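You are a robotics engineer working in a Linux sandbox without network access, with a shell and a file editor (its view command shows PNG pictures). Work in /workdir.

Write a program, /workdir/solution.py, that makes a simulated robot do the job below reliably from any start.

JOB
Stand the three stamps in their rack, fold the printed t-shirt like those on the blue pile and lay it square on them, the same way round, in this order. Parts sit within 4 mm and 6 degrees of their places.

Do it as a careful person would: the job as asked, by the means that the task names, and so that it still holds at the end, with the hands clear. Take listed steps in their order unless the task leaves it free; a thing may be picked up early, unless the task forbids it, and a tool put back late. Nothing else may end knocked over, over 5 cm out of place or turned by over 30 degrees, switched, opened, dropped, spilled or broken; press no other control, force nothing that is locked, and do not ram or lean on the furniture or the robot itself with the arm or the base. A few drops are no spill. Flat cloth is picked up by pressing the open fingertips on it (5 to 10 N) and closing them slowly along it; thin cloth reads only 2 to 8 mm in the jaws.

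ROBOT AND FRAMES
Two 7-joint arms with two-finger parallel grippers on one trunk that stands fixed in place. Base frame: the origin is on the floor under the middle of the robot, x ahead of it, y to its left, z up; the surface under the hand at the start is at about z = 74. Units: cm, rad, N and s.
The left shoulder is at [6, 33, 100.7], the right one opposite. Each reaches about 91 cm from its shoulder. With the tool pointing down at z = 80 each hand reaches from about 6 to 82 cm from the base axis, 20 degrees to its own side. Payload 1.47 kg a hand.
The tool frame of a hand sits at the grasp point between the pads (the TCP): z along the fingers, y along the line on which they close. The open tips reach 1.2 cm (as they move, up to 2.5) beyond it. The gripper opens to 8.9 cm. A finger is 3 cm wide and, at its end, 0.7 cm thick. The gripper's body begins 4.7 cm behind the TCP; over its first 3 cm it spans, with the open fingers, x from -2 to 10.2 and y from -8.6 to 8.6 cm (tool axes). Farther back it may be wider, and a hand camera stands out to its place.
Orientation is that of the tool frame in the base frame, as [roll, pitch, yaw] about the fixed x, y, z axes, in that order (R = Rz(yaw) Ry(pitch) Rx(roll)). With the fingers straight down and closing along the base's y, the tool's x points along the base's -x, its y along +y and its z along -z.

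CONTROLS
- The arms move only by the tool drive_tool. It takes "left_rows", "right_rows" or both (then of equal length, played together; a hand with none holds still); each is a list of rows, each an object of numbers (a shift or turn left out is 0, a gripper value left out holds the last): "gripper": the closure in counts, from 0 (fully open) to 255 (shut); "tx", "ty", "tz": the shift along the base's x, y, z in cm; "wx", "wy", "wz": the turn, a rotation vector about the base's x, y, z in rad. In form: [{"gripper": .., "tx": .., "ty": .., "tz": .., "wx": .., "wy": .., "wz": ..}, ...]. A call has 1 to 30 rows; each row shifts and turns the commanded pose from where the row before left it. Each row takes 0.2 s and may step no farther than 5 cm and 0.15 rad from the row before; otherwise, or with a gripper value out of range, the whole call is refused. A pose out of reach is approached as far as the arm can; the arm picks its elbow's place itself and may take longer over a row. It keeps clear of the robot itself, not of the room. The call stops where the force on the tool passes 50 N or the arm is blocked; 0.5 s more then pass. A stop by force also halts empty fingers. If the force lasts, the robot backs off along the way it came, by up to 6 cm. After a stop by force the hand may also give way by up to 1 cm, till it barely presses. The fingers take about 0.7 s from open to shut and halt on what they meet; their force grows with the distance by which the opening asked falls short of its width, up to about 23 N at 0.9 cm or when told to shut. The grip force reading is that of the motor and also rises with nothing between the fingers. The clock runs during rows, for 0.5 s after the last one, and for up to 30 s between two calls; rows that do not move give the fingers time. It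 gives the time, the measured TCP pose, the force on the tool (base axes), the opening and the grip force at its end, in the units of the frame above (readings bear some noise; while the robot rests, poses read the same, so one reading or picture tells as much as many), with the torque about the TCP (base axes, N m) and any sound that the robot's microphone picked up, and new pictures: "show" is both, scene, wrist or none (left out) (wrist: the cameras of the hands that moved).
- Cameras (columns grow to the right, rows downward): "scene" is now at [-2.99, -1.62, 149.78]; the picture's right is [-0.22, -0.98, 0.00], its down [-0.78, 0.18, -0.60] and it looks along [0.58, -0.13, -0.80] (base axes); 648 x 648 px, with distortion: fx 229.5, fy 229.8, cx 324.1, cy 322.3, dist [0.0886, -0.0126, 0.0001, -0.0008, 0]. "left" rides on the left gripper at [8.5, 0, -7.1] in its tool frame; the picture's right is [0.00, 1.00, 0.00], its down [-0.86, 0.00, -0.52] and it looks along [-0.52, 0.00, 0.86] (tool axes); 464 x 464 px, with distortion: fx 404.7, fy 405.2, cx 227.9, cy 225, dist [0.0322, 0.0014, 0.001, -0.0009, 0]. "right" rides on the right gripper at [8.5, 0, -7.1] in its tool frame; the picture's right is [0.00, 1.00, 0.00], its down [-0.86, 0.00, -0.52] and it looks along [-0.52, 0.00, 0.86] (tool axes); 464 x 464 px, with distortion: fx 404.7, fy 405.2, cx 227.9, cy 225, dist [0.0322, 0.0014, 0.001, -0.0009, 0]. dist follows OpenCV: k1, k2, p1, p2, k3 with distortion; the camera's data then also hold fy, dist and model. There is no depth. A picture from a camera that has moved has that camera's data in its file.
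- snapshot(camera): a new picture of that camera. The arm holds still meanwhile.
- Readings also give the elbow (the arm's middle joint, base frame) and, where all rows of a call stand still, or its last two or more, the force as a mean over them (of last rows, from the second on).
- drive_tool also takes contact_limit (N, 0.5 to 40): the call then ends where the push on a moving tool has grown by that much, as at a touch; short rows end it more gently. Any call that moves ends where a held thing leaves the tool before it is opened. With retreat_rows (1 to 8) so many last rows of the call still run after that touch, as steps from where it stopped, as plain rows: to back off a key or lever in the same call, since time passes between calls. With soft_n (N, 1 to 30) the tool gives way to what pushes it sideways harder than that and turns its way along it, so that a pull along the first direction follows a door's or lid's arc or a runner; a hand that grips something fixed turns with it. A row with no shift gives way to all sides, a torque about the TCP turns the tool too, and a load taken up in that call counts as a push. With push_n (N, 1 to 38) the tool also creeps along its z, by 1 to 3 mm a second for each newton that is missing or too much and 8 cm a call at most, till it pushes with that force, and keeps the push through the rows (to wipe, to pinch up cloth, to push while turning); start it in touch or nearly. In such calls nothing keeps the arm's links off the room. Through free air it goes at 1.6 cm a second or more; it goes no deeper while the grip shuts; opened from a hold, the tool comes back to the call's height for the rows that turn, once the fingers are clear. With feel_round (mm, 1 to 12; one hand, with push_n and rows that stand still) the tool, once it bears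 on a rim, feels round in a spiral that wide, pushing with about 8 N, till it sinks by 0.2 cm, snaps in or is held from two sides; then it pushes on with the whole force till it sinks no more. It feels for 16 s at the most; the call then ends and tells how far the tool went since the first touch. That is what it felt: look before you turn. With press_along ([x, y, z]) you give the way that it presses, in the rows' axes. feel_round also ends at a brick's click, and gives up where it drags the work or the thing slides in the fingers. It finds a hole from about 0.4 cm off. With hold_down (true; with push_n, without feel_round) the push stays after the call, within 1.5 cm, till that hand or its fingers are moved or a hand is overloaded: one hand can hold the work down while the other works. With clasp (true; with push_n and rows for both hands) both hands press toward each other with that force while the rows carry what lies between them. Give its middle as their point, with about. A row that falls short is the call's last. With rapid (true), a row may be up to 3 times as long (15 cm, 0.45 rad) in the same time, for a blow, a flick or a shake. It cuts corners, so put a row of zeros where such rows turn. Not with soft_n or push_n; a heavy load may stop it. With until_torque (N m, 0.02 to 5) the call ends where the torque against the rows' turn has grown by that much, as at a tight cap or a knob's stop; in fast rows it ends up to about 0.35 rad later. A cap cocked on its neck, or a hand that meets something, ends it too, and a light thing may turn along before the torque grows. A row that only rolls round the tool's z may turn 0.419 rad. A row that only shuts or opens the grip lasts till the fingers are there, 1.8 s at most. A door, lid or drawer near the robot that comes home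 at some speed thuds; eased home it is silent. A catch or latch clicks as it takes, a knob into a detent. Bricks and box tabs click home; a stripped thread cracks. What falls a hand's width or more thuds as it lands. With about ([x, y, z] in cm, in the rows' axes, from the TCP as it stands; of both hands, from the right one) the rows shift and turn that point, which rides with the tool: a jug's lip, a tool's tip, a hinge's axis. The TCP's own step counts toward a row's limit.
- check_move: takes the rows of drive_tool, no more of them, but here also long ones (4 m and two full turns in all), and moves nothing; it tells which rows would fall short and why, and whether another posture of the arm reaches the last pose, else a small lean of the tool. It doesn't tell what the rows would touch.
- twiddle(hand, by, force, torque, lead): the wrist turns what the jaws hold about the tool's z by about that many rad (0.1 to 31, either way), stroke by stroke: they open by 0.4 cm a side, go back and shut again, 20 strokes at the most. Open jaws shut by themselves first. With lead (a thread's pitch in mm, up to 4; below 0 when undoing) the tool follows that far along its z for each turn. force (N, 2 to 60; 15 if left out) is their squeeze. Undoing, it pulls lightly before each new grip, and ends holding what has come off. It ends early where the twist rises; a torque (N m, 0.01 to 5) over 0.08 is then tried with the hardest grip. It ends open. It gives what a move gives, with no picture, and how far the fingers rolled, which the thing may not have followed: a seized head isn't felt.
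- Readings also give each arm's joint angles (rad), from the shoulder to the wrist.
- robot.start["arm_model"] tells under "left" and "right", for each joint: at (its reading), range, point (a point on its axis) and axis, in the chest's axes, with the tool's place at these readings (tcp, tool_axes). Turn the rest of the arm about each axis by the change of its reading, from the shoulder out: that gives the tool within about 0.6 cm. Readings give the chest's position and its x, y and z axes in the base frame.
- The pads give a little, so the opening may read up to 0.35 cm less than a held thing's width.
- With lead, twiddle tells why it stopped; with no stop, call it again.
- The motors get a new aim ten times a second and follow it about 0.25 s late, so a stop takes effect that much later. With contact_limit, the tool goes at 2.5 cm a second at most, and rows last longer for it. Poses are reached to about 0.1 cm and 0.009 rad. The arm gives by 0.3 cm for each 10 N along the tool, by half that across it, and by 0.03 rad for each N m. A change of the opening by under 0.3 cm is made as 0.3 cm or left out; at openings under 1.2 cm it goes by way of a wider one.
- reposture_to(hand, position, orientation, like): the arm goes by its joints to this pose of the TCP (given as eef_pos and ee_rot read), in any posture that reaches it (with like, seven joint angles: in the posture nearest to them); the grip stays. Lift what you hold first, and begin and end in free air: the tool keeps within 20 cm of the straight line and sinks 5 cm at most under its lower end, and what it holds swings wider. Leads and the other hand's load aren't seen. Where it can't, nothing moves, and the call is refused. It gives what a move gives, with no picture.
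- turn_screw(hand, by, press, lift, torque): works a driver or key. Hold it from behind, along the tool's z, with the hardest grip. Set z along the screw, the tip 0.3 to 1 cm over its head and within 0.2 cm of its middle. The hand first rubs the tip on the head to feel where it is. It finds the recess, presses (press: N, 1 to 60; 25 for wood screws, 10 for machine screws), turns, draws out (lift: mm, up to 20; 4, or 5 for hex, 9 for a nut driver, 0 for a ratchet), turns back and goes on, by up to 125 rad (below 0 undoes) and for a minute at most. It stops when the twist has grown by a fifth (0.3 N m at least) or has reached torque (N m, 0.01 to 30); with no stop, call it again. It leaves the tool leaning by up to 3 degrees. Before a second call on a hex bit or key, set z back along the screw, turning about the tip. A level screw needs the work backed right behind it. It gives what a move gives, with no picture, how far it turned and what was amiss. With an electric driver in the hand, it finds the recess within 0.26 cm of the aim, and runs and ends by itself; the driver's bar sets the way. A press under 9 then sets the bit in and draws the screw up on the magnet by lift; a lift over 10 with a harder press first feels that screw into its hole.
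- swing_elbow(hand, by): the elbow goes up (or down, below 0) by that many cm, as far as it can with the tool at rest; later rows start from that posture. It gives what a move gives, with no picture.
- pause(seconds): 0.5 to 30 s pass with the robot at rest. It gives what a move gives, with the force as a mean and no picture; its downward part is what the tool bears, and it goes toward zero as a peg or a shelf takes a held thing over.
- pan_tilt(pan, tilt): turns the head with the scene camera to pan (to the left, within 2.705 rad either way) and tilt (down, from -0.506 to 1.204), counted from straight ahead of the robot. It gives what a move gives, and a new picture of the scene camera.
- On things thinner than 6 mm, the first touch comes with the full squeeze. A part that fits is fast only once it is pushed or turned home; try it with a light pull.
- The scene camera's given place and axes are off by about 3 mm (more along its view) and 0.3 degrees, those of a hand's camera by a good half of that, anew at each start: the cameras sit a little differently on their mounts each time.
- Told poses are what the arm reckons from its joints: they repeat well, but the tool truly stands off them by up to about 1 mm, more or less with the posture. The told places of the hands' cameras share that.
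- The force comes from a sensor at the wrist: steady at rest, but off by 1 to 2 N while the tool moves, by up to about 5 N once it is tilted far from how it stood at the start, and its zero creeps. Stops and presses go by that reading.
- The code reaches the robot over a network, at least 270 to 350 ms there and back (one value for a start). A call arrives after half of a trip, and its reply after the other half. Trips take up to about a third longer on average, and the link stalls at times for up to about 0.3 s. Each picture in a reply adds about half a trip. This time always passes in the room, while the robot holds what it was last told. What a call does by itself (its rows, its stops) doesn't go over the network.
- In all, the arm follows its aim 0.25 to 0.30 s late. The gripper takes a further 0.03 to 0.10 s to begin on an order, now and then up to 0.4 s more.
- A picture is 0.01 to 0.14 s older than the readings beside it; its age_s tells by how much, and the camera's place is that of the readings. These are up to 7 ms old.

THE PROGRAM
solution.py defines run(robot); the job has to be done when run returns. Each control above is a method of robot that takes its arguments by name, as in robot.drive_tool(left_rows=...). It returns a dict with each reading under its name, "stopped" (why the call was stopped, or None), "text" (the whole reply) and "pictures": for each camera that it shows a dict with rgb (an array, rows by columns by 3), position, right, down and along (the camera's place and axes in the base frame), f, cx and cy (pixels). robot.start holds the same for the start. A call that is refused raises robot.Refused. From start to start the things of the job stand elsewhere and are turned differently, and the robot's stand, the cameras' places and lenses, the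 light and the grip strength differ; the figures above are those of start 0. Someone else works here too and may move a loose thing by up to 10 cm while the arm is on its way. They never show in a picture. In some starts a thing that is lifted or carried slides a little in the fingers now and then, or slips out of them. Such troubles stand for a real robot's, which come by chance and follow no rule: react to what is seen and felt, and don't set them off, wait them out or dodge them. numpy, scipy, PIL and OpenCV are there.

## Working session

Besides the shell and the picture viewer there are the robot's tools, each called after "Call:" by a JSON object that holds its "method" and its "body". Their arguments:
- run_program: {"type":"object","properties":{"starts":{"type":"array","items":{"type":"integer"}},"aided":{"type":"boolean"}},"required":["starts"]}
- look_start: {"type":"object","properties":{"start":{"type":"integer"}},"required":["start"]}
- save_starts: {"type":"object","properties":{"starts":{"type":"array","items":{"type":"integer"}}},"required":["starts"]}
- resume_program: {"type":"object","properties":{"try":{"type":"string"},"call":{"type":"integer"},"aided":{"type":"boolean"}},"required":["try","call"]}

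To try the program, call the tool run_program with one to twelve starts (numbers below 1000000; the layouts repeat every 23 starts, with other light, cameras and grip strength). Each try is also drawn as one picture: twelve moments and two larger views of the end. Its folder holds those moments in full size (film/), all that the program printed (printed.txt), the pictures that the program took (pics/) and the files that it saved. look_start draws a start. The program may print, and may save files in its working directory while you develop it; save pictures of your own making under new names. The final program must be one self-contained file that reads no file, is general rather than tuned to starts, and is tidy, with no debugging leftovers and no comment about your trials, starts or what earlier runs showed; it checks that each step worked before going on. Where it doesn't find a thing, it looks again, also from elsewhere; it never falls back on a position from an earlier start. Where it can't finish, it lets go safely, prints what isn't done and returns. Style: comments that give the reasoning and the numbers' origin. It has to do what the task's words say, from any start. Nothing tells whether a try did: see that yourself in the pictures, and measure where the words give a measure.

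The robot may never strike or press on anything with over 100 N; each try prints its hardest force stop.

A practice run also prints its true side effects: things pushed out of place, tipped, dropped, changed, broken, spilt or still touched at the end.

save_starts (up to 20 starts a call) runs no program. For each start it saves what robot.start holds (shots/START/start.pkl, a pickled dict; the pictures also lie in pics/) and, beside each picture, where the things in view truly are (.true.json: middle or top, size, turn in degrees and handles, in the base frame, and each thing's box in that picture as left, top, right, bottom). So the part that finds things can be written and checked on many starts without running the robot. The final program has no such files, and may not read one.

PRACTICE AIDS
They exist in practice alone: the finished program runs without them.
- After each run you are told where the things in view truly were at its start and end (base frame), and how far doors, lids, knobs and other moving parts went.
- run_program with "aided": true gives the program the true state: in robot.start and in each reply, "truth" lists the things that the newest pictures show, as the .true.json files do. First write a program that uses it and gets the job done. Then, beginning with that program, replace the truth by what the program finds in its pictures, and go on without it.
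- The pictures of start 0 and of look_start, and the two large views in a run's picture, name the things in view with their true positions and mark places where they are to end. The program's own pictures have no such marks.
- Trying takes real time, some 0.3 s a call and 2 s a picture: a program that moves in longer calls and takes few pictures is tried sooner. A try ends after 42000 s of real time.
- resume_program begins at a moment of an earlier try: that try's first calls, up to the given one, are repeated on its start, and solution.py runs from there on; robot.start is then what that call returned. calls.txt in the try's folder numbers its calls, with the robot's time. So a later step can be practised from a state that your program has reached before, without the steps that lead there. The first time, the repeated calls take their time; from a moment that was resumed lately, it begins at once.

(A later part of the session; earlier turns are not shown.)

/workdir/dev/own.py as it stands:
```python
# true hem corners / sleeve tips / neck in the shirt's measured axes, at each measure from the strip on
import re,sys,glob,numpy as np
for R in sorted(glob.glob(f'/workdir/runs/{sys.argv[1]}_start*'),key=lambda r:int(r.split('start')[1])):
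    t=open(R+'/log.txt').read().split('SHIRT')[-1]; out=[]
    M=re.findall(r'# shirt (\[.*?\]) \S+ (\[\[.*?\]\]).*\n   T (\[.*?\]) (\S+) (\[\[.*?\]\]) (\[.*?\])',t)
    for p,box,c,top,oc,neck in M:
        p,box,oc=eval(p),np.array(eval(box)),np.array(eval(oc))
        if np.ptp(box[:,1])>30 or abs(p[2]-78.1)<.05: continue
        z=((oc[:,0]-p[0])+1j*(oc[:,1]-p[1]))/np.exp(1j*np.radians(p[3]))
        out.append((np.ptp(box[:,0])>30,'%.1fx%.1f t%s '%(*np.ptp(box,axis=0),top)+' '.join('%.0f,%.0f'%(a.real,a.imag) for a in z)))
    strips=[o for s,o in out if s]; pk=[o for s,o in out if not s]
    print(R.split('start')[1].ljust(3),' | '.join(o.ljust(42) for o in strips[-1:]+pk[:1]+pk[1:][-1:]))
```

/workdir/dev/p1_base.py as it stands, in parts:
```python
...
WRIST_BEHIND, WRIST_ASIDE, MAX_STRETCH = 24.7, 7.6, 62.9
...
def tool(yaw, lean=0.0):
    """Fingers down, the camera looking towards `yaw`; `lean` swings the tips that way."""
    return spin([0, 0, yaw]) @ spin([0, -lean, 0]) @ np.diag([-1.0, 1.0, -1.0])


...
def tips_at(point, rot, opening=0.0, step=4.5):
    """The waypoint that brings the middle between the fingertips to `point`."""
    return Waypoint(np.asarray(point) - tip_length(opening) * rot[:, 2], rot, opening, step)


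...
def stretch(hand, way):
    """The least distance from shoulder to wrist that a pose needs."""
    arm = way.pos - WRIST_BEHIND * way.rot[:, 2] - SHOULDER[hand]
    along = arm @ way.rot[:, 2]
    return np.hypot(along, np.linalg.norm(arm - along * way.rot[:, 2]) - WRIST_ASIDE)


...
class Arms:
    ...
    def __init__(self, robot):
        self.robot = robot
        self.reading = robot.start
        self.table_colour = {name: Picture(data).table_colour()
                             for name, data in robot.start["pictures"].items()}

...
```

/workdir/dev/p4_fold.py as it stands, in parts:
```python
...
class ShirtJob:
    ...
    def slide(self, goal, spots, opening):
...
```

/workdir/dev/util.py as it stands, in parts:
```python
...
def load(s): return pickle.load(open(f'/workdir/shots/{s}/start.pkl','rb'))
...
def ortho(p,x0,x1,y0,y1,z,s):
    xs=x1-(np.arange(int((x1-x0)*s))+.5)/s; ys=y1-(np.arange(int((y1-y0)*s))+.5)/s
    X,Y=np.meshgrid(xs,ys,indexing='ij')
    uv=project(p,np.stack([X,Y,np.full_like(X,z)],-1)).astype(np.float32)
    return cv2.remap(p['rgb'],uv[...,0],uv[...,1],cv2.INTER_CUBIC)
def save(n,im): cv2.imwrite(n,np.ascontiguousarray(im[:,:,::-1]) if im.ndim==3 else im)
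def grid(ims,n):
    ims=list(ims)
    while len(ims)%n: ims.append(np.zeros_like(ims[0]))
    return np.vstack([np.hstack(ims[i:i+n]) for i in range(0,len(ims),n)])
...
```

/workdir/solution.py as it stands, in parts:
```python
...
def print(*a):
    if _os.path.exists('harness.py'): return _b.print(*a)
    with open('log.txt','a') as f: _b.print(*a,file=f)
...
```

View /workdir/dev/a.png

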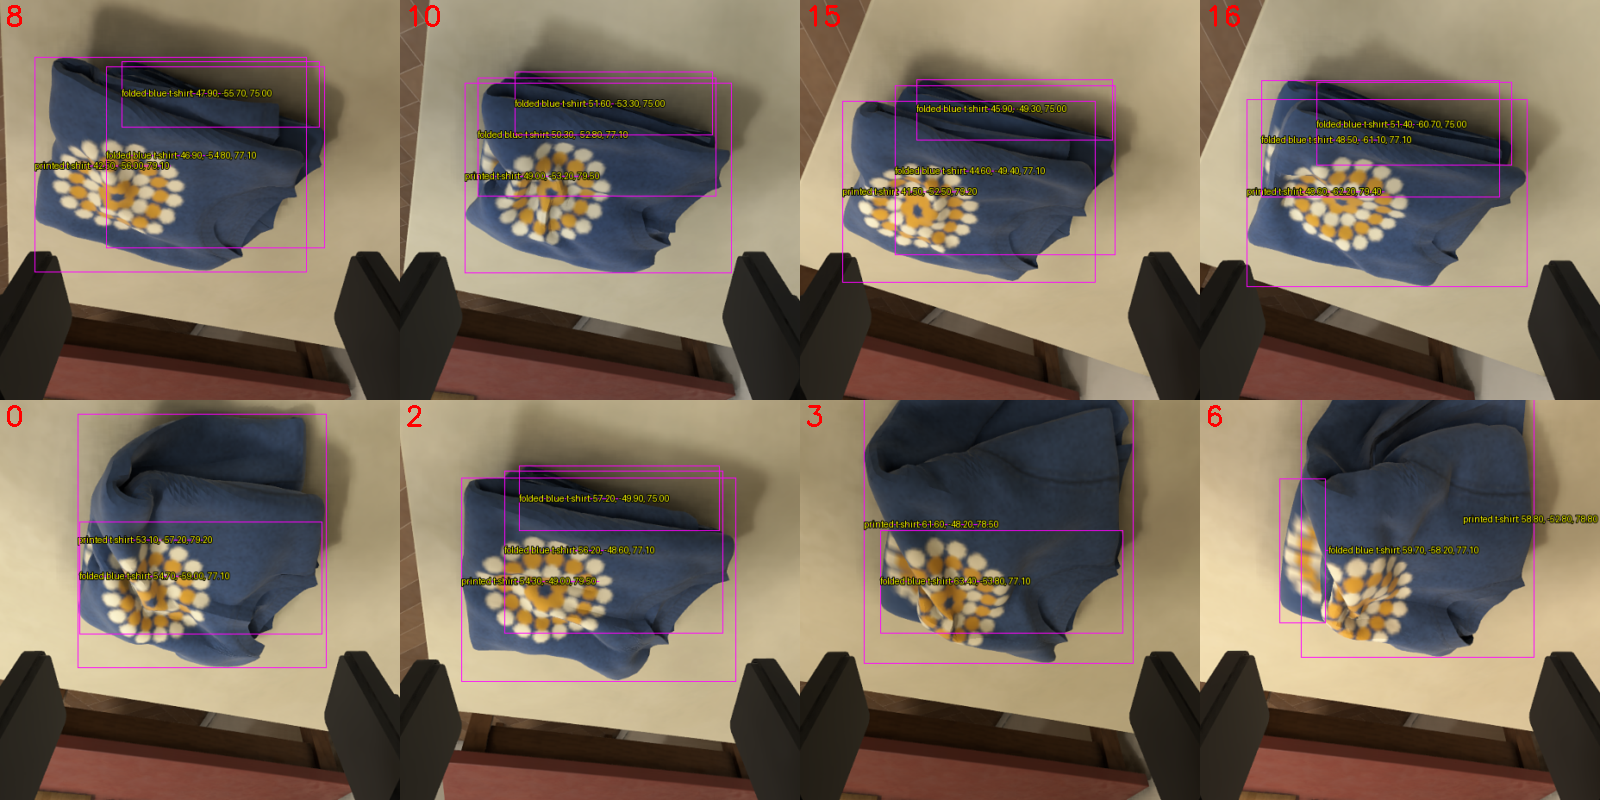

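```bash
cd /workdir/dev; ls ../runs | cut -d_ -f1 | uniq -c | tr '\n' ' '; echo; for r in 007 008 009 010 011 012 013; do f=$(ls -d ../runs/${r}_* | head -1); echo "== $f"; grep -n "def lay_on_pile\|def transfer\|def onto\|def lay" $f/solution.py; done; sed -n '/def lay_on_pile/,$p' p4_v012.py | cut -c1-200 | head -60; python - <<'E'
import pickle,numpy as np
L=pickle.load(open('layouts.pkl','rb')); print(type(L)); 
k=list(L)[0] if isinstance(L,dict) else 0
print(str(L[k])[:900])
E
```

```text
      1 002       1 004       1 005       2 006       4 007      12 008      12 009       1 010       4 011      12 012      12 013      12 014      12 015 
== ../runs/007_start11
284:    def onto_level(self, points, z):
648:    def transfer(self, stamp):
== ../runs/008_start1
285:    def onto_level(self, points, z):
664:    def transfer(self, stamp):
== ../runs/009_start0
294:    def onto_level(self, points, z):
673:    def transfer(self, stamp):
1063:    def lay_on_pile(self):
== ../runs/010_start1
294:    def onto_level(self, points, z):
673:    def transfer(self, stamp):
== ../runs/011_start0
294:    def onto_level(self, points, z):
673:    def transfer(self, stamp):
== ../runs/012_start0
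294:    def onto_level(self, points, z):
673:    def transfer(self, stamp):
1198:    def lay_on_pile(self):
== ../runs/013_start12
294:    def onto_level(self, points, z):
709:    def transfer(self, stamp):
    def lay_on_pile(self):
        arms, pile, V = self.arms, self.pile, self.V
        if V['slide']:
            self.press_slide(Place(*pile.to_base((0, 26, 0))[:2], TABLE + 1.4, pile.yaw))
        shirt = self.shirt
        packet = shirt.centre._replace(z=TABLE + 1.2)
        side = V['edge'] == 'side'
        own = np.array([-0.5, V['inset'] - shirt.size[1] / 2, 0] if side else [V['inset'] - shirt.size[0] / 2, 0, 0])
        start, goal = (Place(*place.to_base(own), place.yaw + 90 * side) for place in (packet, pile))
        length = 2 * FOLDED[side] - V['inset']
        arms.travel("left", Waypoint(np.array([max(packet.x - 24, 28), packet.y + 16, 100.]), tool(bearing(pile.pos - packet.pos + (24, -16, 0)) - 90, 0) @ spin([55, 0, 0]) @ spin([0, -25, 0]), FULL_O

        def way(frame, x, up, lean=V['tlean'], opening=0.0, step=1.5):
            options = []
            for more, other in product(range(-45, 46, 5), range(-30, 31, 5)):
                tilt = spin(spin([0, 0, frame.yaw]) @ [0, -lean - more, 0])
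                way = tips_at(frame.to_base((x, 0, up)), tilt @ tool(frame.yaw + 90, other), opening, step)
                options.append((abs(more) + 2 * abs(other) + 100 * max(0, stretch("right", way) - MAX_STRETCH), len(options), way))
            return min(options)[2]

        def follow(*ways):
            arms.move("right", *ways, show="both")
            show_truth(arms)  #DEV
        if V['scoop']:
            lean, w = V['scoop'], V['tpinch']
            sin, cos = np.sin(np.radians(lean)), np.cos(np.radians(lean))

            def scoop(x, w, lift=0.0, step=0.5):
                return way(start, x - V['inset'] + (w / 2 + 0.35) * cos, (w / 2 + 0.7) * sin - 1.05 + lift, lean, w, step)
            arms.travel("right", scoop(-2.5, w, 12))
            arms.move("right", scoop(-2.5, w, 2, 3), scoop(-2.5, w), scoop(-2.5, w))
            follow(scoop(V['inset'], w))
            follow(*[scoop(V['inset'], w, 0.1) for w in np.linspace(w, 0, 7)[1:]])
        else:
            self.pinch({"right": way(start, 0, 0, 0, V['tpinch'])})
        up = V['up']
        if up > 15:
            follow(way(start, 0, 2, V['scoop'], step=1), way(start, 3, 10, 0), way(start, 9, up, 0))
            follow(way(start, 9, up + 3, 0), way(goal, length + 1, up, 0, step=2.2))
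            follow(way(goal, length, length - 4, 0), way(goal, 0.7 * length, 0.66 * length, 0), way(goal, 0.4 * length, 0.45 * length, V['tlean'] / 2))
            follow(way(goal, 4, 4.5), way(goal, V['short'], 1.8, step=1))
        else:
            far = goal.to_own(start.pos)[0] > length + 14
            follow(way(start, 0, 1.5, V['scoop'], step=1), *[way(start, -3, 1.9), way(goal, length + 10, -1)] * int(far), way(goal, length + 3, up))
            follow(way(goal, length - 4, up), way(goal, length / 2, V['up2']))
            follow(way(goal, 4, V['up2']), way(goal, V['short'], 1.8, step=1))
        x = V['short']
        follow(way(goal, x, 1.8, opening=3.5), way(goal, x - 1, 2.8, opening=3.5, step=0.7), way(goal, x - 1 - 4 * np.tan(np.radians(V['tlean'])), 7, opening=3.5))
        self.measure(Place(*pile.to_base((-5, 0, 2)), pile.yaw), 42, 180)
<class 'list'>
(0, 37, -20.0, (57.5, 13.5, 180.0), (54.2, -58.4, -2.0))
```

```bash
cd /workdir/dev; sed -n '/^NAMES/,/^}/p' ../runs/012_start0/solution.py | cut -c1-220; python own.py 012 | cut -c1-170; python - <<'E'
import pickle,numpy as np
L=pickle.load(open('layouts.pkl','rb'))
for n,hem,y,rack,p in L:
    c=complex(p[0],p[1]); h=np.exp(1j*np.radians(p[2])); S=6-33j
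    print(n,'front',hem-5,'pile',p,'d centre %.0f back %.0f  (13,13) %.0f (16,8) %.0f shoulder dir %.0f'%(abs(c-S),abs(c+15*h-S),abs(c+(13+13j)*h-S),abs(c+(16+8j)*h-S),np.angle((S-c)/h,deg=True)))
E
```

```text
NAMES='gain pinch close drag end top | H back hinset hpinch hlean | edge slide scoop inset tpinch tlean up up2 short'.replace('|','').split()
VAR={
 0:(0,3.5,.45,3,-1,14,   23,4,3,4,30,   'side',0,0, 3.5,4.5, 0,5,3,2),
 1:(0,3.5,.8,3,-1,14,    12,8,3,4,30,   'side',0,0, 1.2,5,45,4,2.5,1),
 8:(0,3.5,.6,2,-2,14,    15,10,3,4,0,   'crease',0,0, 2.5,8.5,30,24,3,1.5),
 10:(0,4.5,.6,2,-1,15,   23,4,4,5,45,   'side',0,50, 3,5,45,4,2.5,0),
 14:(5,3.5,.45,3,0,14,   23,0,3,4,0,    'side',3,0, 1.2,5,0,6,3,1.5),
 11:(0,3.5,.6,3,-1,13,   23,0,4,3.5,30, 'side',0,0, 2.5,8.5,30,4,2.5,1.5),
 17:(6,3.5,.45,3,-1,14,  18,10,3,4,30,  'side',2,0, 3.5,4.5,50,5,5,1),
 15:(0,4.0,.6,4,-1.5,15, 23,4,2.5,6,45, 'crease',0,50, 3.5,6,45,24,4,0),
 16:(0,3.0,.45,3,-1,14,  9,10,3,4,30,   'side',4,0, 2.5,8.5,45,7,3,1),
 21:(3,3.5,1.1,3,-1,14,  15,8,4,6,45,   'side',0,0, 2.5,8.5,30,20,3,1),
 20:(0,4.0,.6,3,-.5,14,  23,0,4,8,30,   'crease',0,0, 1.0,5,30,25,2,1),
 22:(4,3.5,.45,3,-1,14,  12,10,4,5,0,   'side',0,40, 3.5,6,40,20,3,0),
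}
0   43.8x19.7 t76.4 -28,5 -27,-5 7,2 6,-2      | 23.5x22.7 t77.8 12,11 11,-5 8,1 7,2        | 22.5x22.1 t82.1 13,10 11,-6 8,2 7,2       
1   44.0x19.9 t76.6 -27,5 -27,-5 7,0 7,-3      | 24.0x20.2 t78.8 2,5 3,-4 6,1 6,-3          | 21.4x22.0 t82.3 6,8 4,-3 6,2 6,-2         
8   44.0x19.2 t76.9 -28,4 -27,-5 7,0 6,-2      | 23.0x20.6 t78.2 4,5 5,-5 7,1 8,-1          | 21.7x19.2 t83.4 14,6 12,-4 8,1 9,-2       
10  44.3x20.1 t76.1 -28,4 -27,-4 7,3 7,-4      | 23.2x22.4 t77.5 11,5 10,-6 8,-2 9,-1      
11  43.2x20.2 t76.5 -27,7 -27,-4 7,0 7,-1      | 23.2x27.6 t78.4 7,12 10,-10 10,-8 8,-1    
14  43.5x20.5 t76.4 -27,5 -25,-4 6,-2 7,-2     | 24.1x22.9 t78.0 9,6 9,-6 7,-1 10,2         | 23.0x22.2 t81.9 9,8 9,-6 6,-1 9,5         
15  43.8x22.0 t76.4 -27,10 -27,-4 6,3 7,-3     | 23.7x22.5 t78.1 10,10 11,-6 7,1 7,1       
16  43.4x19.8 t76.6 -28,5 -28,-4 7,1 6,-2      | 23.7x19.9 t78.1 -3,3 -2,-4 7,1 6,-2        | 21.8x19.7 t83.0 4,11 -2,-1 6,4 6,-2       
17  44.1x19.1 t76.7 -28,5 -27,-5 6,-1 6,-1     | 23.6x21.5 t77.4 11,5 10,-8 8,-3 8,-1       | 21.8x22.6 t82.9 10,10 9,-3 7,1 8,3        
20  43.5x25.0 t77.0 -23,15 -27,-4 7,-1 7,-1    | 23.3x23.4 t77.7 9,12 11,-6 7,0 8,0         | 22.9x21.5 t82.9 11,3 10,-0 15,-1 15,4     
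21  43.5x20.3 t76.7 -28,6 -28,-5 6,2 6,-2      | 23.0x20.6 t78.0 9,6 10,-4 7,0 7,-2         | 23.3x27.4 t82.6 10,11 10,-4 7,3 6,20      
22  43.7x20.2 t76.4 -28,5 -27,-5 7,-0 6,-2     | 23.2x20.4 t77.7 2,5 2,-4 7,1 6,-2          | 20.5x27.0 t83.8 9,6 3,-3 6,4 3,19         
0 front 32 pile (54.2, -58.4, -2.0) d centre 54 back 68  (13,13) 63 (16,8) 67 shoulder dir 154
1 front 27 pile (50.8, -53.1, -4.0) d centre 49 back 63  (13,13) 59 (16,8) 63 shoulder dir 160
2 front 37 pile (54.9, -47.5, -6.0) d centre 51 back 66  (13,13) 63 (16,8) 66 shoulder dir 169
3 front 37 pile (62.4, -52.8, -4.0) d centre 60 back 74  (13,13) 71 (16,8) 74 shoulder dir 165
4 front 37 pile (59.2, -65.9, 13.0) d centre 63 back 74  (13,13) 65 (16,8) 70 shoulder dir 135
5 front 37 pile (55.3, -42.8, -9.0) d centre 50 back 65  (13,13) 64 (16,8) 67 shoulder dir 178
6 front 37 pile (58.8, -57.8, -3.0) d centre 58 back 72  (13,13) 68 (16,8) 71 shoulder dir 158
7 front 32 pile (53.0, -66.6, -11.0) d centre 58 back 72  (13,13) 66 (16,8) 70 shoulder dir 155
8 front 27 pile (46.5, -54.9, -2.0) d centre 46 back 60  (13,13) 55 (16,8) 59 shoulder dir 154
9 front 37 pile (53.7, -57.1, 12.0) d centre 53 back 66  (13,13) 58 (16,8) 63 shoulder dir 141
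10 front 32 pile (49.3, -52.8, 4.0) d centre 48 back 61  (13,13) 56 (16,8) 60 shoulder dir 151
11 front 42 pile (69.8, -68.1, -6.0) d centre 73 back 87  (13,13) 82 (16,8) 86 shoulder dir 157
12 front 42 pile (67.8, -69.1, -3.0) d centre 72 back 85  (13,13) 79 (16,8) 83 shoulder dir 153
13 front 32 pile (52.3, -70.6, 26.0) d centre 60 back 67  (13,13) 56 (16,8) 62 shoulder dir 115
14 front 42 pile (57.6, -67.3, 4.0) d centre 62 back 74  (13,13) 67 (16,8) 72 shoulder dir 142
15 front 27 pile (43.2, -49.2, 14.0) d centre 41 back 53  (13,13) 47 (16,8) 51 shoulder dir 142
16 front 32 pile (50.1, -60.8, 15.0) d centre 52 back 63  (13,13) 55 (16,8) 60 shoulder dir 133
17 front 37 pile (56.0, -46.5, 11.0) d centre 52 back 66  (13,13) 60 (16,8) 64 shoulder dir 154
18 front 32 pile (57.2, -64.5, -13.0) d centre 60 back 74  (13,13) 70 (16,8) 74 shoulder dir 161
19 front 42 pile (66.4, -64.4, -12.0) d centre 68 back 83  (13,13) 79 (16,8) 82 shoulder dir 165
20 front 32 pile (62.7, -47.6, -14.0) d centre 59 back 74  (13,13) 73 (16,8) 75 shoulder dir 180
21 front 32 pile (51.8, -56.5, 4.0) d centre 51 back 65  (13,13) 59 (16,8) 63 shoulder dir 149
22 front 32 pile (60.7, -59.4, 0.0) d centre 61 back 75  (13,13) 69 (16,8) 73 shoulder dir 154
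```

```bash
cd /workdir/dev; python -c "
from util import *
import re
ims=[]
for r in sorted(glob.glob('../runs/012_start*'),key=lambda r:int(r.split('start')[1])):
    im=cv2.imread(r+'/film.png')[600:1000,760:1160,::-1].copy(); im=cv2.resize(im,(300,300)); cv2.putText(im,r.split('start')[1],(5,25),0,.9,(255,0,0),2); ims.append(im)
save('a.png',grid(ims,6))"
```

```text
(no output)
```

View /workdir/dev/a.png

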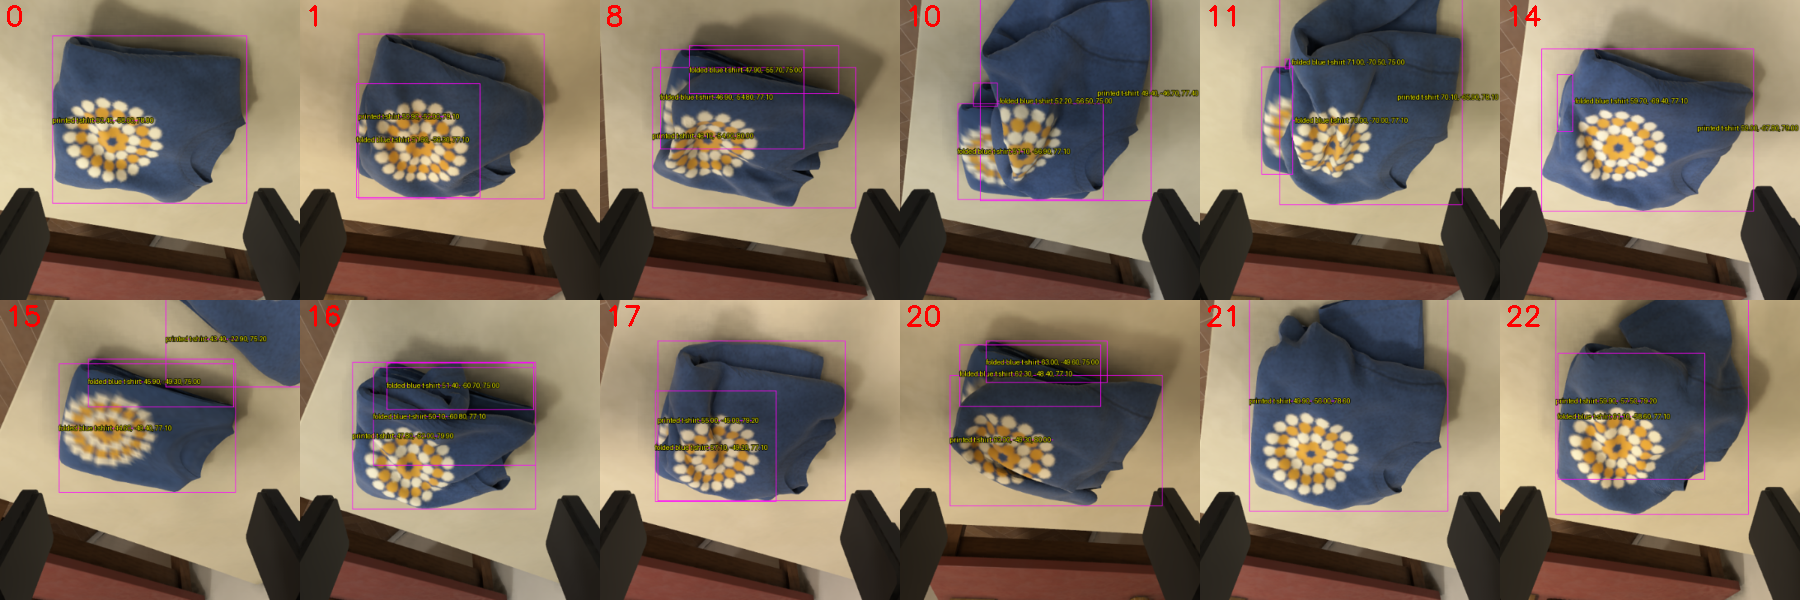

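```bash
cd /workdir/dev; cat > track.py <<'E'
# the transfer in the true pile's axes: hand tips, mass centre, hem corners, neck, pile shift
import re,sys,glob,pickle,numpy as np
from scipy.spatial.transform import Rotation
starts=sys.argv[2].split(',')
if starts==['all']: starts=sorted((r.split('start')[1] for r in glob.glob(f'/workdir/runs/{sys.argv[1]}_start*')),key=int)
for s in starts:
    R=f'/workdir/runs/{sys.argv[1]}_start{s}'; txt=open(R+'/log.txt').read()
    if 'PACKET' not in txt: print(s,'no packet'); continue
    L=pickle.load(open(R+'/log.pkl','rb')); n0=int(re.findall(r'@(\d+)',txt.split('PACKET')[1])[0])
    top=lambda tr:[t for t in tr or [] if t['name'].startswith('folded') and t['centre'][2]>76]
    p=[top(l[4])[0] for l in L if l[0]<n0 and top(l[4])][-1]; c=complex(*p['centre'][:2]); h=np.exp(1j*np.radians(p['yaw']+90))
    o=lambda v:(complex(*v[:2])-c)/h; f=lambda z:'%5.1f,%5.1f'%(z.real,z.imag)
    print('==',s,'pile',p['centre'][:2],p['yaw']+90,*re.findall(r'# (beside.*|lean slide.*)',txt)); last=None
    for n,cam,_,st,tr in L:
        t=[t for t in tr or [] if t['name'].startswith('printed')]
        if n<n0 or not t or t[0]['centre']==last: continue
        t=t[0]; last=t['centre']; M=Rotation.from_euler('xyz',st['right_ee_rot']).as_matrix(); tip=np.array(st['right_eef_pos'])+2.4*M[:,2]
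        print(n,'tip',f(o(tip)),'%4.1f'%(tip[2]-78.1),'w%.1f'%st['right_gripper_width'],'| c',f(o(t['centre'])),'hem',*[f(o(k)) for k in t['own_corners'][:2]],'neck',f(o(t['neck'])),'ax %3.0f'%np.angle(o(t['neck'])-o(t['centre']),deg=True),'top',t['top_z'],*['pile '+f(o(q['centre']))+' %d'%(q['yaw']-p['yaw']) for q in top(tr)])
E
python track.py 015 1,8,10,15,16; python - <<'E'
exec(open('/workdir/dev/p1_base.py').read())
for L in range(0,65,5):
    r=max(r for r in np.arange(60,95,.1) if stretch('right',tips_at((6+r,-33,75.3),tool(180,-L),5))<MAX_STRETCH); print(L,round(r,1),end='; ')
E
```

```text
== 1 pile [52.0, -52.9] -4.0 lean slide -9.0 beside [27.44, 0.23, -2.9] -0.75
139 tip  -8.4, 42.7 -3.4 w8.9 | c  -7.3, 41.9 hem   1.8, 43.8  -2.1, 34.9 neck   4.3, 37.6 ax -20 top 77.6 pile   0.0,  0.0 0
144 tip  24.8,  0.1 27.5 w8.9 | c  26.0,  0.0 hem  33.8,  5.4  33.5, -4.4 neck  38.4,  0.5 ax   2 top 77.9 pile   0.0,  0.0 0
147 tip  17.0,  0.6 -2.8 w5.0 | c  26.0,  0.0 hem  33.8,  5.4  33.5, -4.4 neck  38.4,  0.5 ax   2 top 78.0 pile   0.0,  0.0 0
149 tip  10.8,  0.2  6.5 w0.4 | c  15.4, -0.2 hem  22.0,  5.4  21.2, -4.5 neck  26.8, -0.0 ax   1 top 86.6 pile   0.0,  0.0 0
150 tip   1.6, -0.2  6.9 w0.4 | c   8.3, -0.5 hem  14.3,  4.7  14.6, -4.3 neck  18.7, -0.1 ax   2 top 87.1 pile   0.0,  0.0 0
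151 tip  -8.8, -0.2  7.1 w0.4 | c  -1.9, -0.6 hem   5.6,  4.9   5.4, -4.1 neck  10.0, -0.1 ax   3 top 87.2 pile   0.0,  0.0 0
152 tip  -9.4, -0.2  1.9 w0.4 | c  -2.4, -0.7 hem   5.6,  4.9   5.3, -4.1 neck   9.8, -0.0 ax   3 top 82.1 pile   0.0,  0.0 0
== 8 pile [46.9, -54.8] -1.0 lean slide 0.0 beside [27.97, 0.2, -2.9] 0.75
126 tip  -2.3, 48.3 -3.7 w8.9 | c  -1.1, 47.3 hem   9.3, 50.8   6.1, 39.5 neck   9.9, 42.8 ax -22 top 77.4
131 tip  24.8, -0.4 27.3 w8.9 | c  26.5, -0.7 hem  35.3,  5.8  35.7, -5.8 neck  38.3, -1.7 ax  -5 top 77.3 pile   0.0,  0.0 0
134 tip  18.0, -0.3 -2.8 w5.0 | c  26.5, -0.7 hem  35.3,  5.8  35.7, -5.8 neck  38.3, -1.7 ax  -5 top 77.3 pile   0.0,  0.0 0
136 tip  11.6, -0.4  6.5 w0.6 | c  15.3, -1.2 hem  22.0,  5.2  23.1, -6.8 neck  25.6, -2.4 ax  -6 top 87.2 pile   0.0,  0.0 0
137 tip   2.0, -0.3  9.0 w0.6 | c   7.0, -1.2 hem  13.2,  4.8  13.5, -7.1 neck  15.6, -3.1 ax -13 top 89.3 pile   0.0,  0.0 0
138 tip  -7.6, -0.5  9.0 w0.6 | c  -3.0, -1.3 hem   4.5,  5.1   5.3, -7.5 neck   7.9, -3.1 ax  -9 top 89.2 pile   0.0,  0.0 0
139 tip  -9.0, -0.4  1.9 w0.6 | c  -4.0, -1.3 hem   4.5,  5.2   5.2, -7.5 neck   7.8, -3.1 ax  -9 top 83.4 pile   0.0,  0.0 0
140 tip -11.1, -0.3  6.9 w3.5 | c  -4.4, -1.3 hem   4.5,  5.2   5.2, -7.5 neck   7.8, -3.1 ax  -8 top 81.4 pile   0.0,  0.0 0
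== 10 pile [50.3, -52.8] 5.0 lean slide -3.0 beside [27.79, 0.57, -2.9] 1.0
126 tip   3.5, 45.4 -3.5 w8.9 | c   4.5, 44.2 hem  14.0, 42.3   8.5, 35.7 neck  15.1, 38.2 ax -29 top 77.3
131 tip  24.5, -0.4 27.3 w8.9 | c  26.3, -0.4 hem  35.4,  3.0  34.1, -5.5 neck  38.4,  0.1 ax   2 top 77.2 pile   0.0,  0.0 0
136 tip  12.8, -0.2  6.4 w0.5 | c  16.2, -0.6 hem  23.6,  2.8  22.4, -5.9 neck  26.7, -0.5 ax   0 top 86.4 pile   0.0,  0.0 0
137 tip   3.2, -0.4  7.0 w0.5 | c   8.4, -0.7 hem  15.2,  2.1  15.1, -5.1 neck  17.6, -1.2 ax  -3 top 86.9 pile   0.0,  0.0 0
138 tip  -6.6,  0.2  7.0 w0.5 | c  -0.9, -0.1 hem   7.2,  2.2   7.0, -4.0 neck  10.0, -0.8 ax  -3 top 86.8 pile   0.0,  0.0 0
139 tip  -7.3,  0.2  1.8 w0.4 | c  -1.3, -0.3 hem   7.2,  2.2   6.8, -4.1 neck  10.0, -0.9 ax  -3 top 82.2 pile   0.0,  0.0 0
== 15 pile [44.6, -49.4] 16.0 lean slide 0.0 beside [29.56, 9.37, -2.9] 34.25
126 tip  12.8, 42.4 -3.6 w8.9 | c  13.8, 41.3 hem  24.6, 41.2  17.0, 34.1 neck  22.7, 33.3 ax -42 top 77.6 pile   0.0,  0.0 0
131 tip  27.2,  8.3 27.4 w8.9 | c  28.8,  7.5 hem  32.9, 17.4  36.2,  7.7 neck  39.4, 12.6 ax  26 top 77.6 pile   0.0,  0.0 0
134 tip  21.8,  3.2 -3.3 w7.0 | c  28.8,  7.5 hem  32.9, 17.4  36.2,  7.7 neck  39.4, 12.6 ax  26 top 77.6 pile   0.0,  0.0 0
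136 tip  16.5, -0.4  6.5 w0.7 | c  19.7,  1.2 hem  21.5,  9.7  26.1,  0.7 neck  28.8,  5.7 ax  26 top 87.9 pile   0.0,  0.0 0
137 tip   3.4, -4.6  7.9 w0.7 | c   8.0, -3.6 hem  13.0,  4.1  15.1, -7.1 neck  17.0, -2.7 ax   6 top 89.3 pile   0.0,  0.0 0
138 tip  -7.4, -1.5  8.0 w0.7 | c  -2.7, -2.1 hem   5.1,  3.6   5.2, -9.5 neck   8.1, -4.2 ax -11 top 89.3 pile   0.0,  0.0 0
139 tip  -8.0, -1.2  1.9 w0.6 | c  -3.4, -2.0 hem   5.0,  3.7   5.2, -9.5 neck   8.0, -4.2 ax -11 top 83.5 pile   0.0,  0.0 0
140 tip -10.0,  0.4  6.9 w3.4 | c  -3.8, -2.1 hem   5.1,  3.6   5.2, -9.5 neck   8.0, -4.2 ax -10 top 81.5 pile   0.0,  0.0 0
== 16 pile [50.1, -60.8] 16.0 lean slide -3.0 beside [29.06, 3.84, -2.9] 14.75
126 tip  15.3, 46.7 -3.5 w8.9 | c  16.6, 45.5 hem  25.3, 41.9  16.8, 35.8 neck  24.7, 36.7 ax -47 top 77.3
131 tip  26.2,  3.4 27.3 w8.9 | c  27.7,  3.2 hem  34.9,  9.6  36.6, -0.8 neck  39.3,  6.4 ax  16 top 77.8 pile   0.0,  0.0 0
136 tip  12.3, -0.7  5.5 w0.4 | c  18.4,  0.3 hem  25.2,  6.2  26.2, -4.4 neck  29.7,  2.9 ax  13 top 85.3 pile   0.0,  0.0 0
137 tip   1.2, -1.9  6.0 w0.4 | c   9.3, -1.3 hem  16.2,  3.7  16.1, -6.7 neck  19.6, -1.0 ax   2 top 85.8 pile   0.0,  0.0 0
138 tip  -9.9, -0.3  6.1 w0.4 | c  -1.4, -1.0 hem   7.6,  3.0   6.2, -7.7 neck  10.2, -1.9 ax  -4 top 85.9 pile  -1.6,  0.2 -1
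139 tip -10.3, -0.1  1.9 w0.4 | c  -1.7, -1.0 hem   7.6,  3.0   6.2, -7.7 neck  10.2, -1.9 ax  -4 top 81.9 pile  -1.6,  0.2 -1
140 tip -12.2,  0.6  6.9 w3.4 | c  -1.8, -0.9 hem   7.6,  3.0   6.2, -7.7 neck  10.2, -1.9 ax  -5 top 81.5 pile  -1.6,  0.2 -1
0 70.4; 5 72.8; 10 75.0; 15 77.1; 20 79.1; 25 81.0; 30 82.6; 35 84.0; 40 85.2; 45 86.1; 50 86.8; 55 87.1; 60 87.2; 
```

```bash
cd /workdir/dev; cat > neck.py <<'E'
# box edges (y) and true neck in the shirt's measured axes at each measure
import re,sys,glob,numpy as np
for R in sorted(glob.glob(f'/workdir/runs/{sys.argv[1]}_start*'),key=lambda r:int(r.split('start')[1])):
    t=open(R+'/log.txt').read().split('SHIRT')[-1]; out=[]
    M=re.findall(r'# shirt (\[.*?\]) \S+ (\[\[.*?\]\]) \S+ (\[\[.*?\]\]).*\n   T (\[.*?\]) (\S+) (\[\[.*?\]\]) (\[.*?\])',t)
    for p,box,sp,c,top,oc,neck in M:
        p,box,neck,sp=eval(p),np.array(eval(box)),eval(neck),eval(sp)
        if np.ptp(box[:,1])>30 or abs(p[2]-78.1)<.05 or p[2]>79: continue
        z=(complex(*neck[:2])-complex(*p[:2]))/np.exp(1j*np.radians(p[3]))
        out.append((np.ptp(box[:,0])>30,' '.join('%.1f/%.1f'%tuple(s) for s in sp)+' neck %.1f,%.1f'%(z.real-box[1,0],z.imag)))
    strips=[o for s,o in out if s]; pk=[o for s,o in out if not s]
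    print(R.split('start')[1].ljust(3),' | '.join(strips[:1]+pk[:1]))
E
python neck.py 015; python - <<'E'
import os; os.chdir('/workdir/dev')
from util import *
exec(open('p1_base.py').read())
ims=[]
for n,hem,y,rack,p in pickle.load(open('layouts.pkl','rb')):
    if n not in (3,11,12,19,20,22,5,2): continue
    d=load(n)['pictures']['scene']; im=ortho(d,20,130,-100,10,74,3.4)
    for q in ([p[0],p[1]],): cv2.circle(im,(int((10-q[1])*3.4),int((130-q[0]-28)*3.4)),int(12*3.4),(255,0,0),1)
    cv2.putText(im,str(n),(5,25),0,.9,(255,0,0),2); ims.append(im)
save('a.png',grid(ims,4))
E
```

```text
0   -9.2/10.3 -9.0/9.5 -9.1/9.1 -8.8/8.7 -8.9/8.2 neck -0.9,-0.3 | -9.2/9.7 -9.5/10.4 -10.1/11.1 neck -1.1,0.0
1   -9.8/9.4 -9.6/9.3 -9.4/8.9 -9.2/8.9 -9.2/8.9 neck -0.5,0.3 | -9.6/9.1 -9.7/9.5 -9.9/9.9 neck -1.0,0.0
2   -10.3/8.8 -10.4/8.7 -10.4/8.5 -9.9/8.4 -9.0/8.6 neck -1.1,0.3 | -10.5/8.6 -11.0/8.8 -11.4/9.2 neck -1.2,0.1
3   -9.4/10.8 -9.2/10.1 -9.2/9.4 -9.1/8.5 -9.0/8.4 neck -1.0,-0.7 | -9.5/9.4 -9.5/10.2 -9.8/10.9 neck -1.3,-0.4
4   -9.4/9.5 -9.2/9.4 -9.2/9.1 -8.9/8.9 -8.8/9.3 neck -1.5,-0.6 | -9.5/9.0 -9.8/9.1 -9.8/9.6 neck -1.2,-0.3
5   -9.7/10.1 -9.2/9.7 -9.0/8.9 -9.1/8.6 -9.1/8.0 neck -0.8,-0.2 | -9.1/9.6 -9.5/10.4 -9.5/10.1 neck -1.1,-0.2
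6   -9.4/10.1 -9.2/9.3 -9.1/8.8 -9.1/8.6 -9.0/8.5 neck -0.6,-0.1 | -9.5/9.8 -9.7/10.6 -9.7/11.2 neck -1.2,0.1
8   -11.0/9.1 -9.8/9.1 -9.1/8.9 -8.4/8.9 -7.8/9.1 neck -1.0,0.3 | -8.6/10.0 -8.8/11.0 -9.1/11.6 neck -1.5,-0.5
10  -10.3/9.0 -10.3/9.1 -10.1/8.8 -9.4/8.6 -9.2/8.8 neck -0.6,0.0 | -10.0/8.7 -10.2/8.7 -10.2/9.2 neck -1.0,-0.4
12  -8.4/10.0 -8.2/9.9 -8.1/9.5 -8.1/8.8 -8.2/8.6 neck -1.0,-0.8 | -9.0/9.0 -9.7/9.3 -8.6/9.6 neck -1.3,-0.3
15  -9.4/9.5 -8.9/9.3 -8.7/9.0 -8.4/8.9 -8.1/9.0 neck -1.0,-0.9 | -8.6/9.7 -8.8/10.3 -8.7/11.0 neck -1.3,-0.8
16  -9.8/8.9 -9.8/8.9 -9.5/8.6 -9.2/8.5 -9.1/8.4 neck -1.2,-0.3 | -9.8/9.1 -10.6/9.2 -10.7/9.4 neck -0.8,-0.1
```

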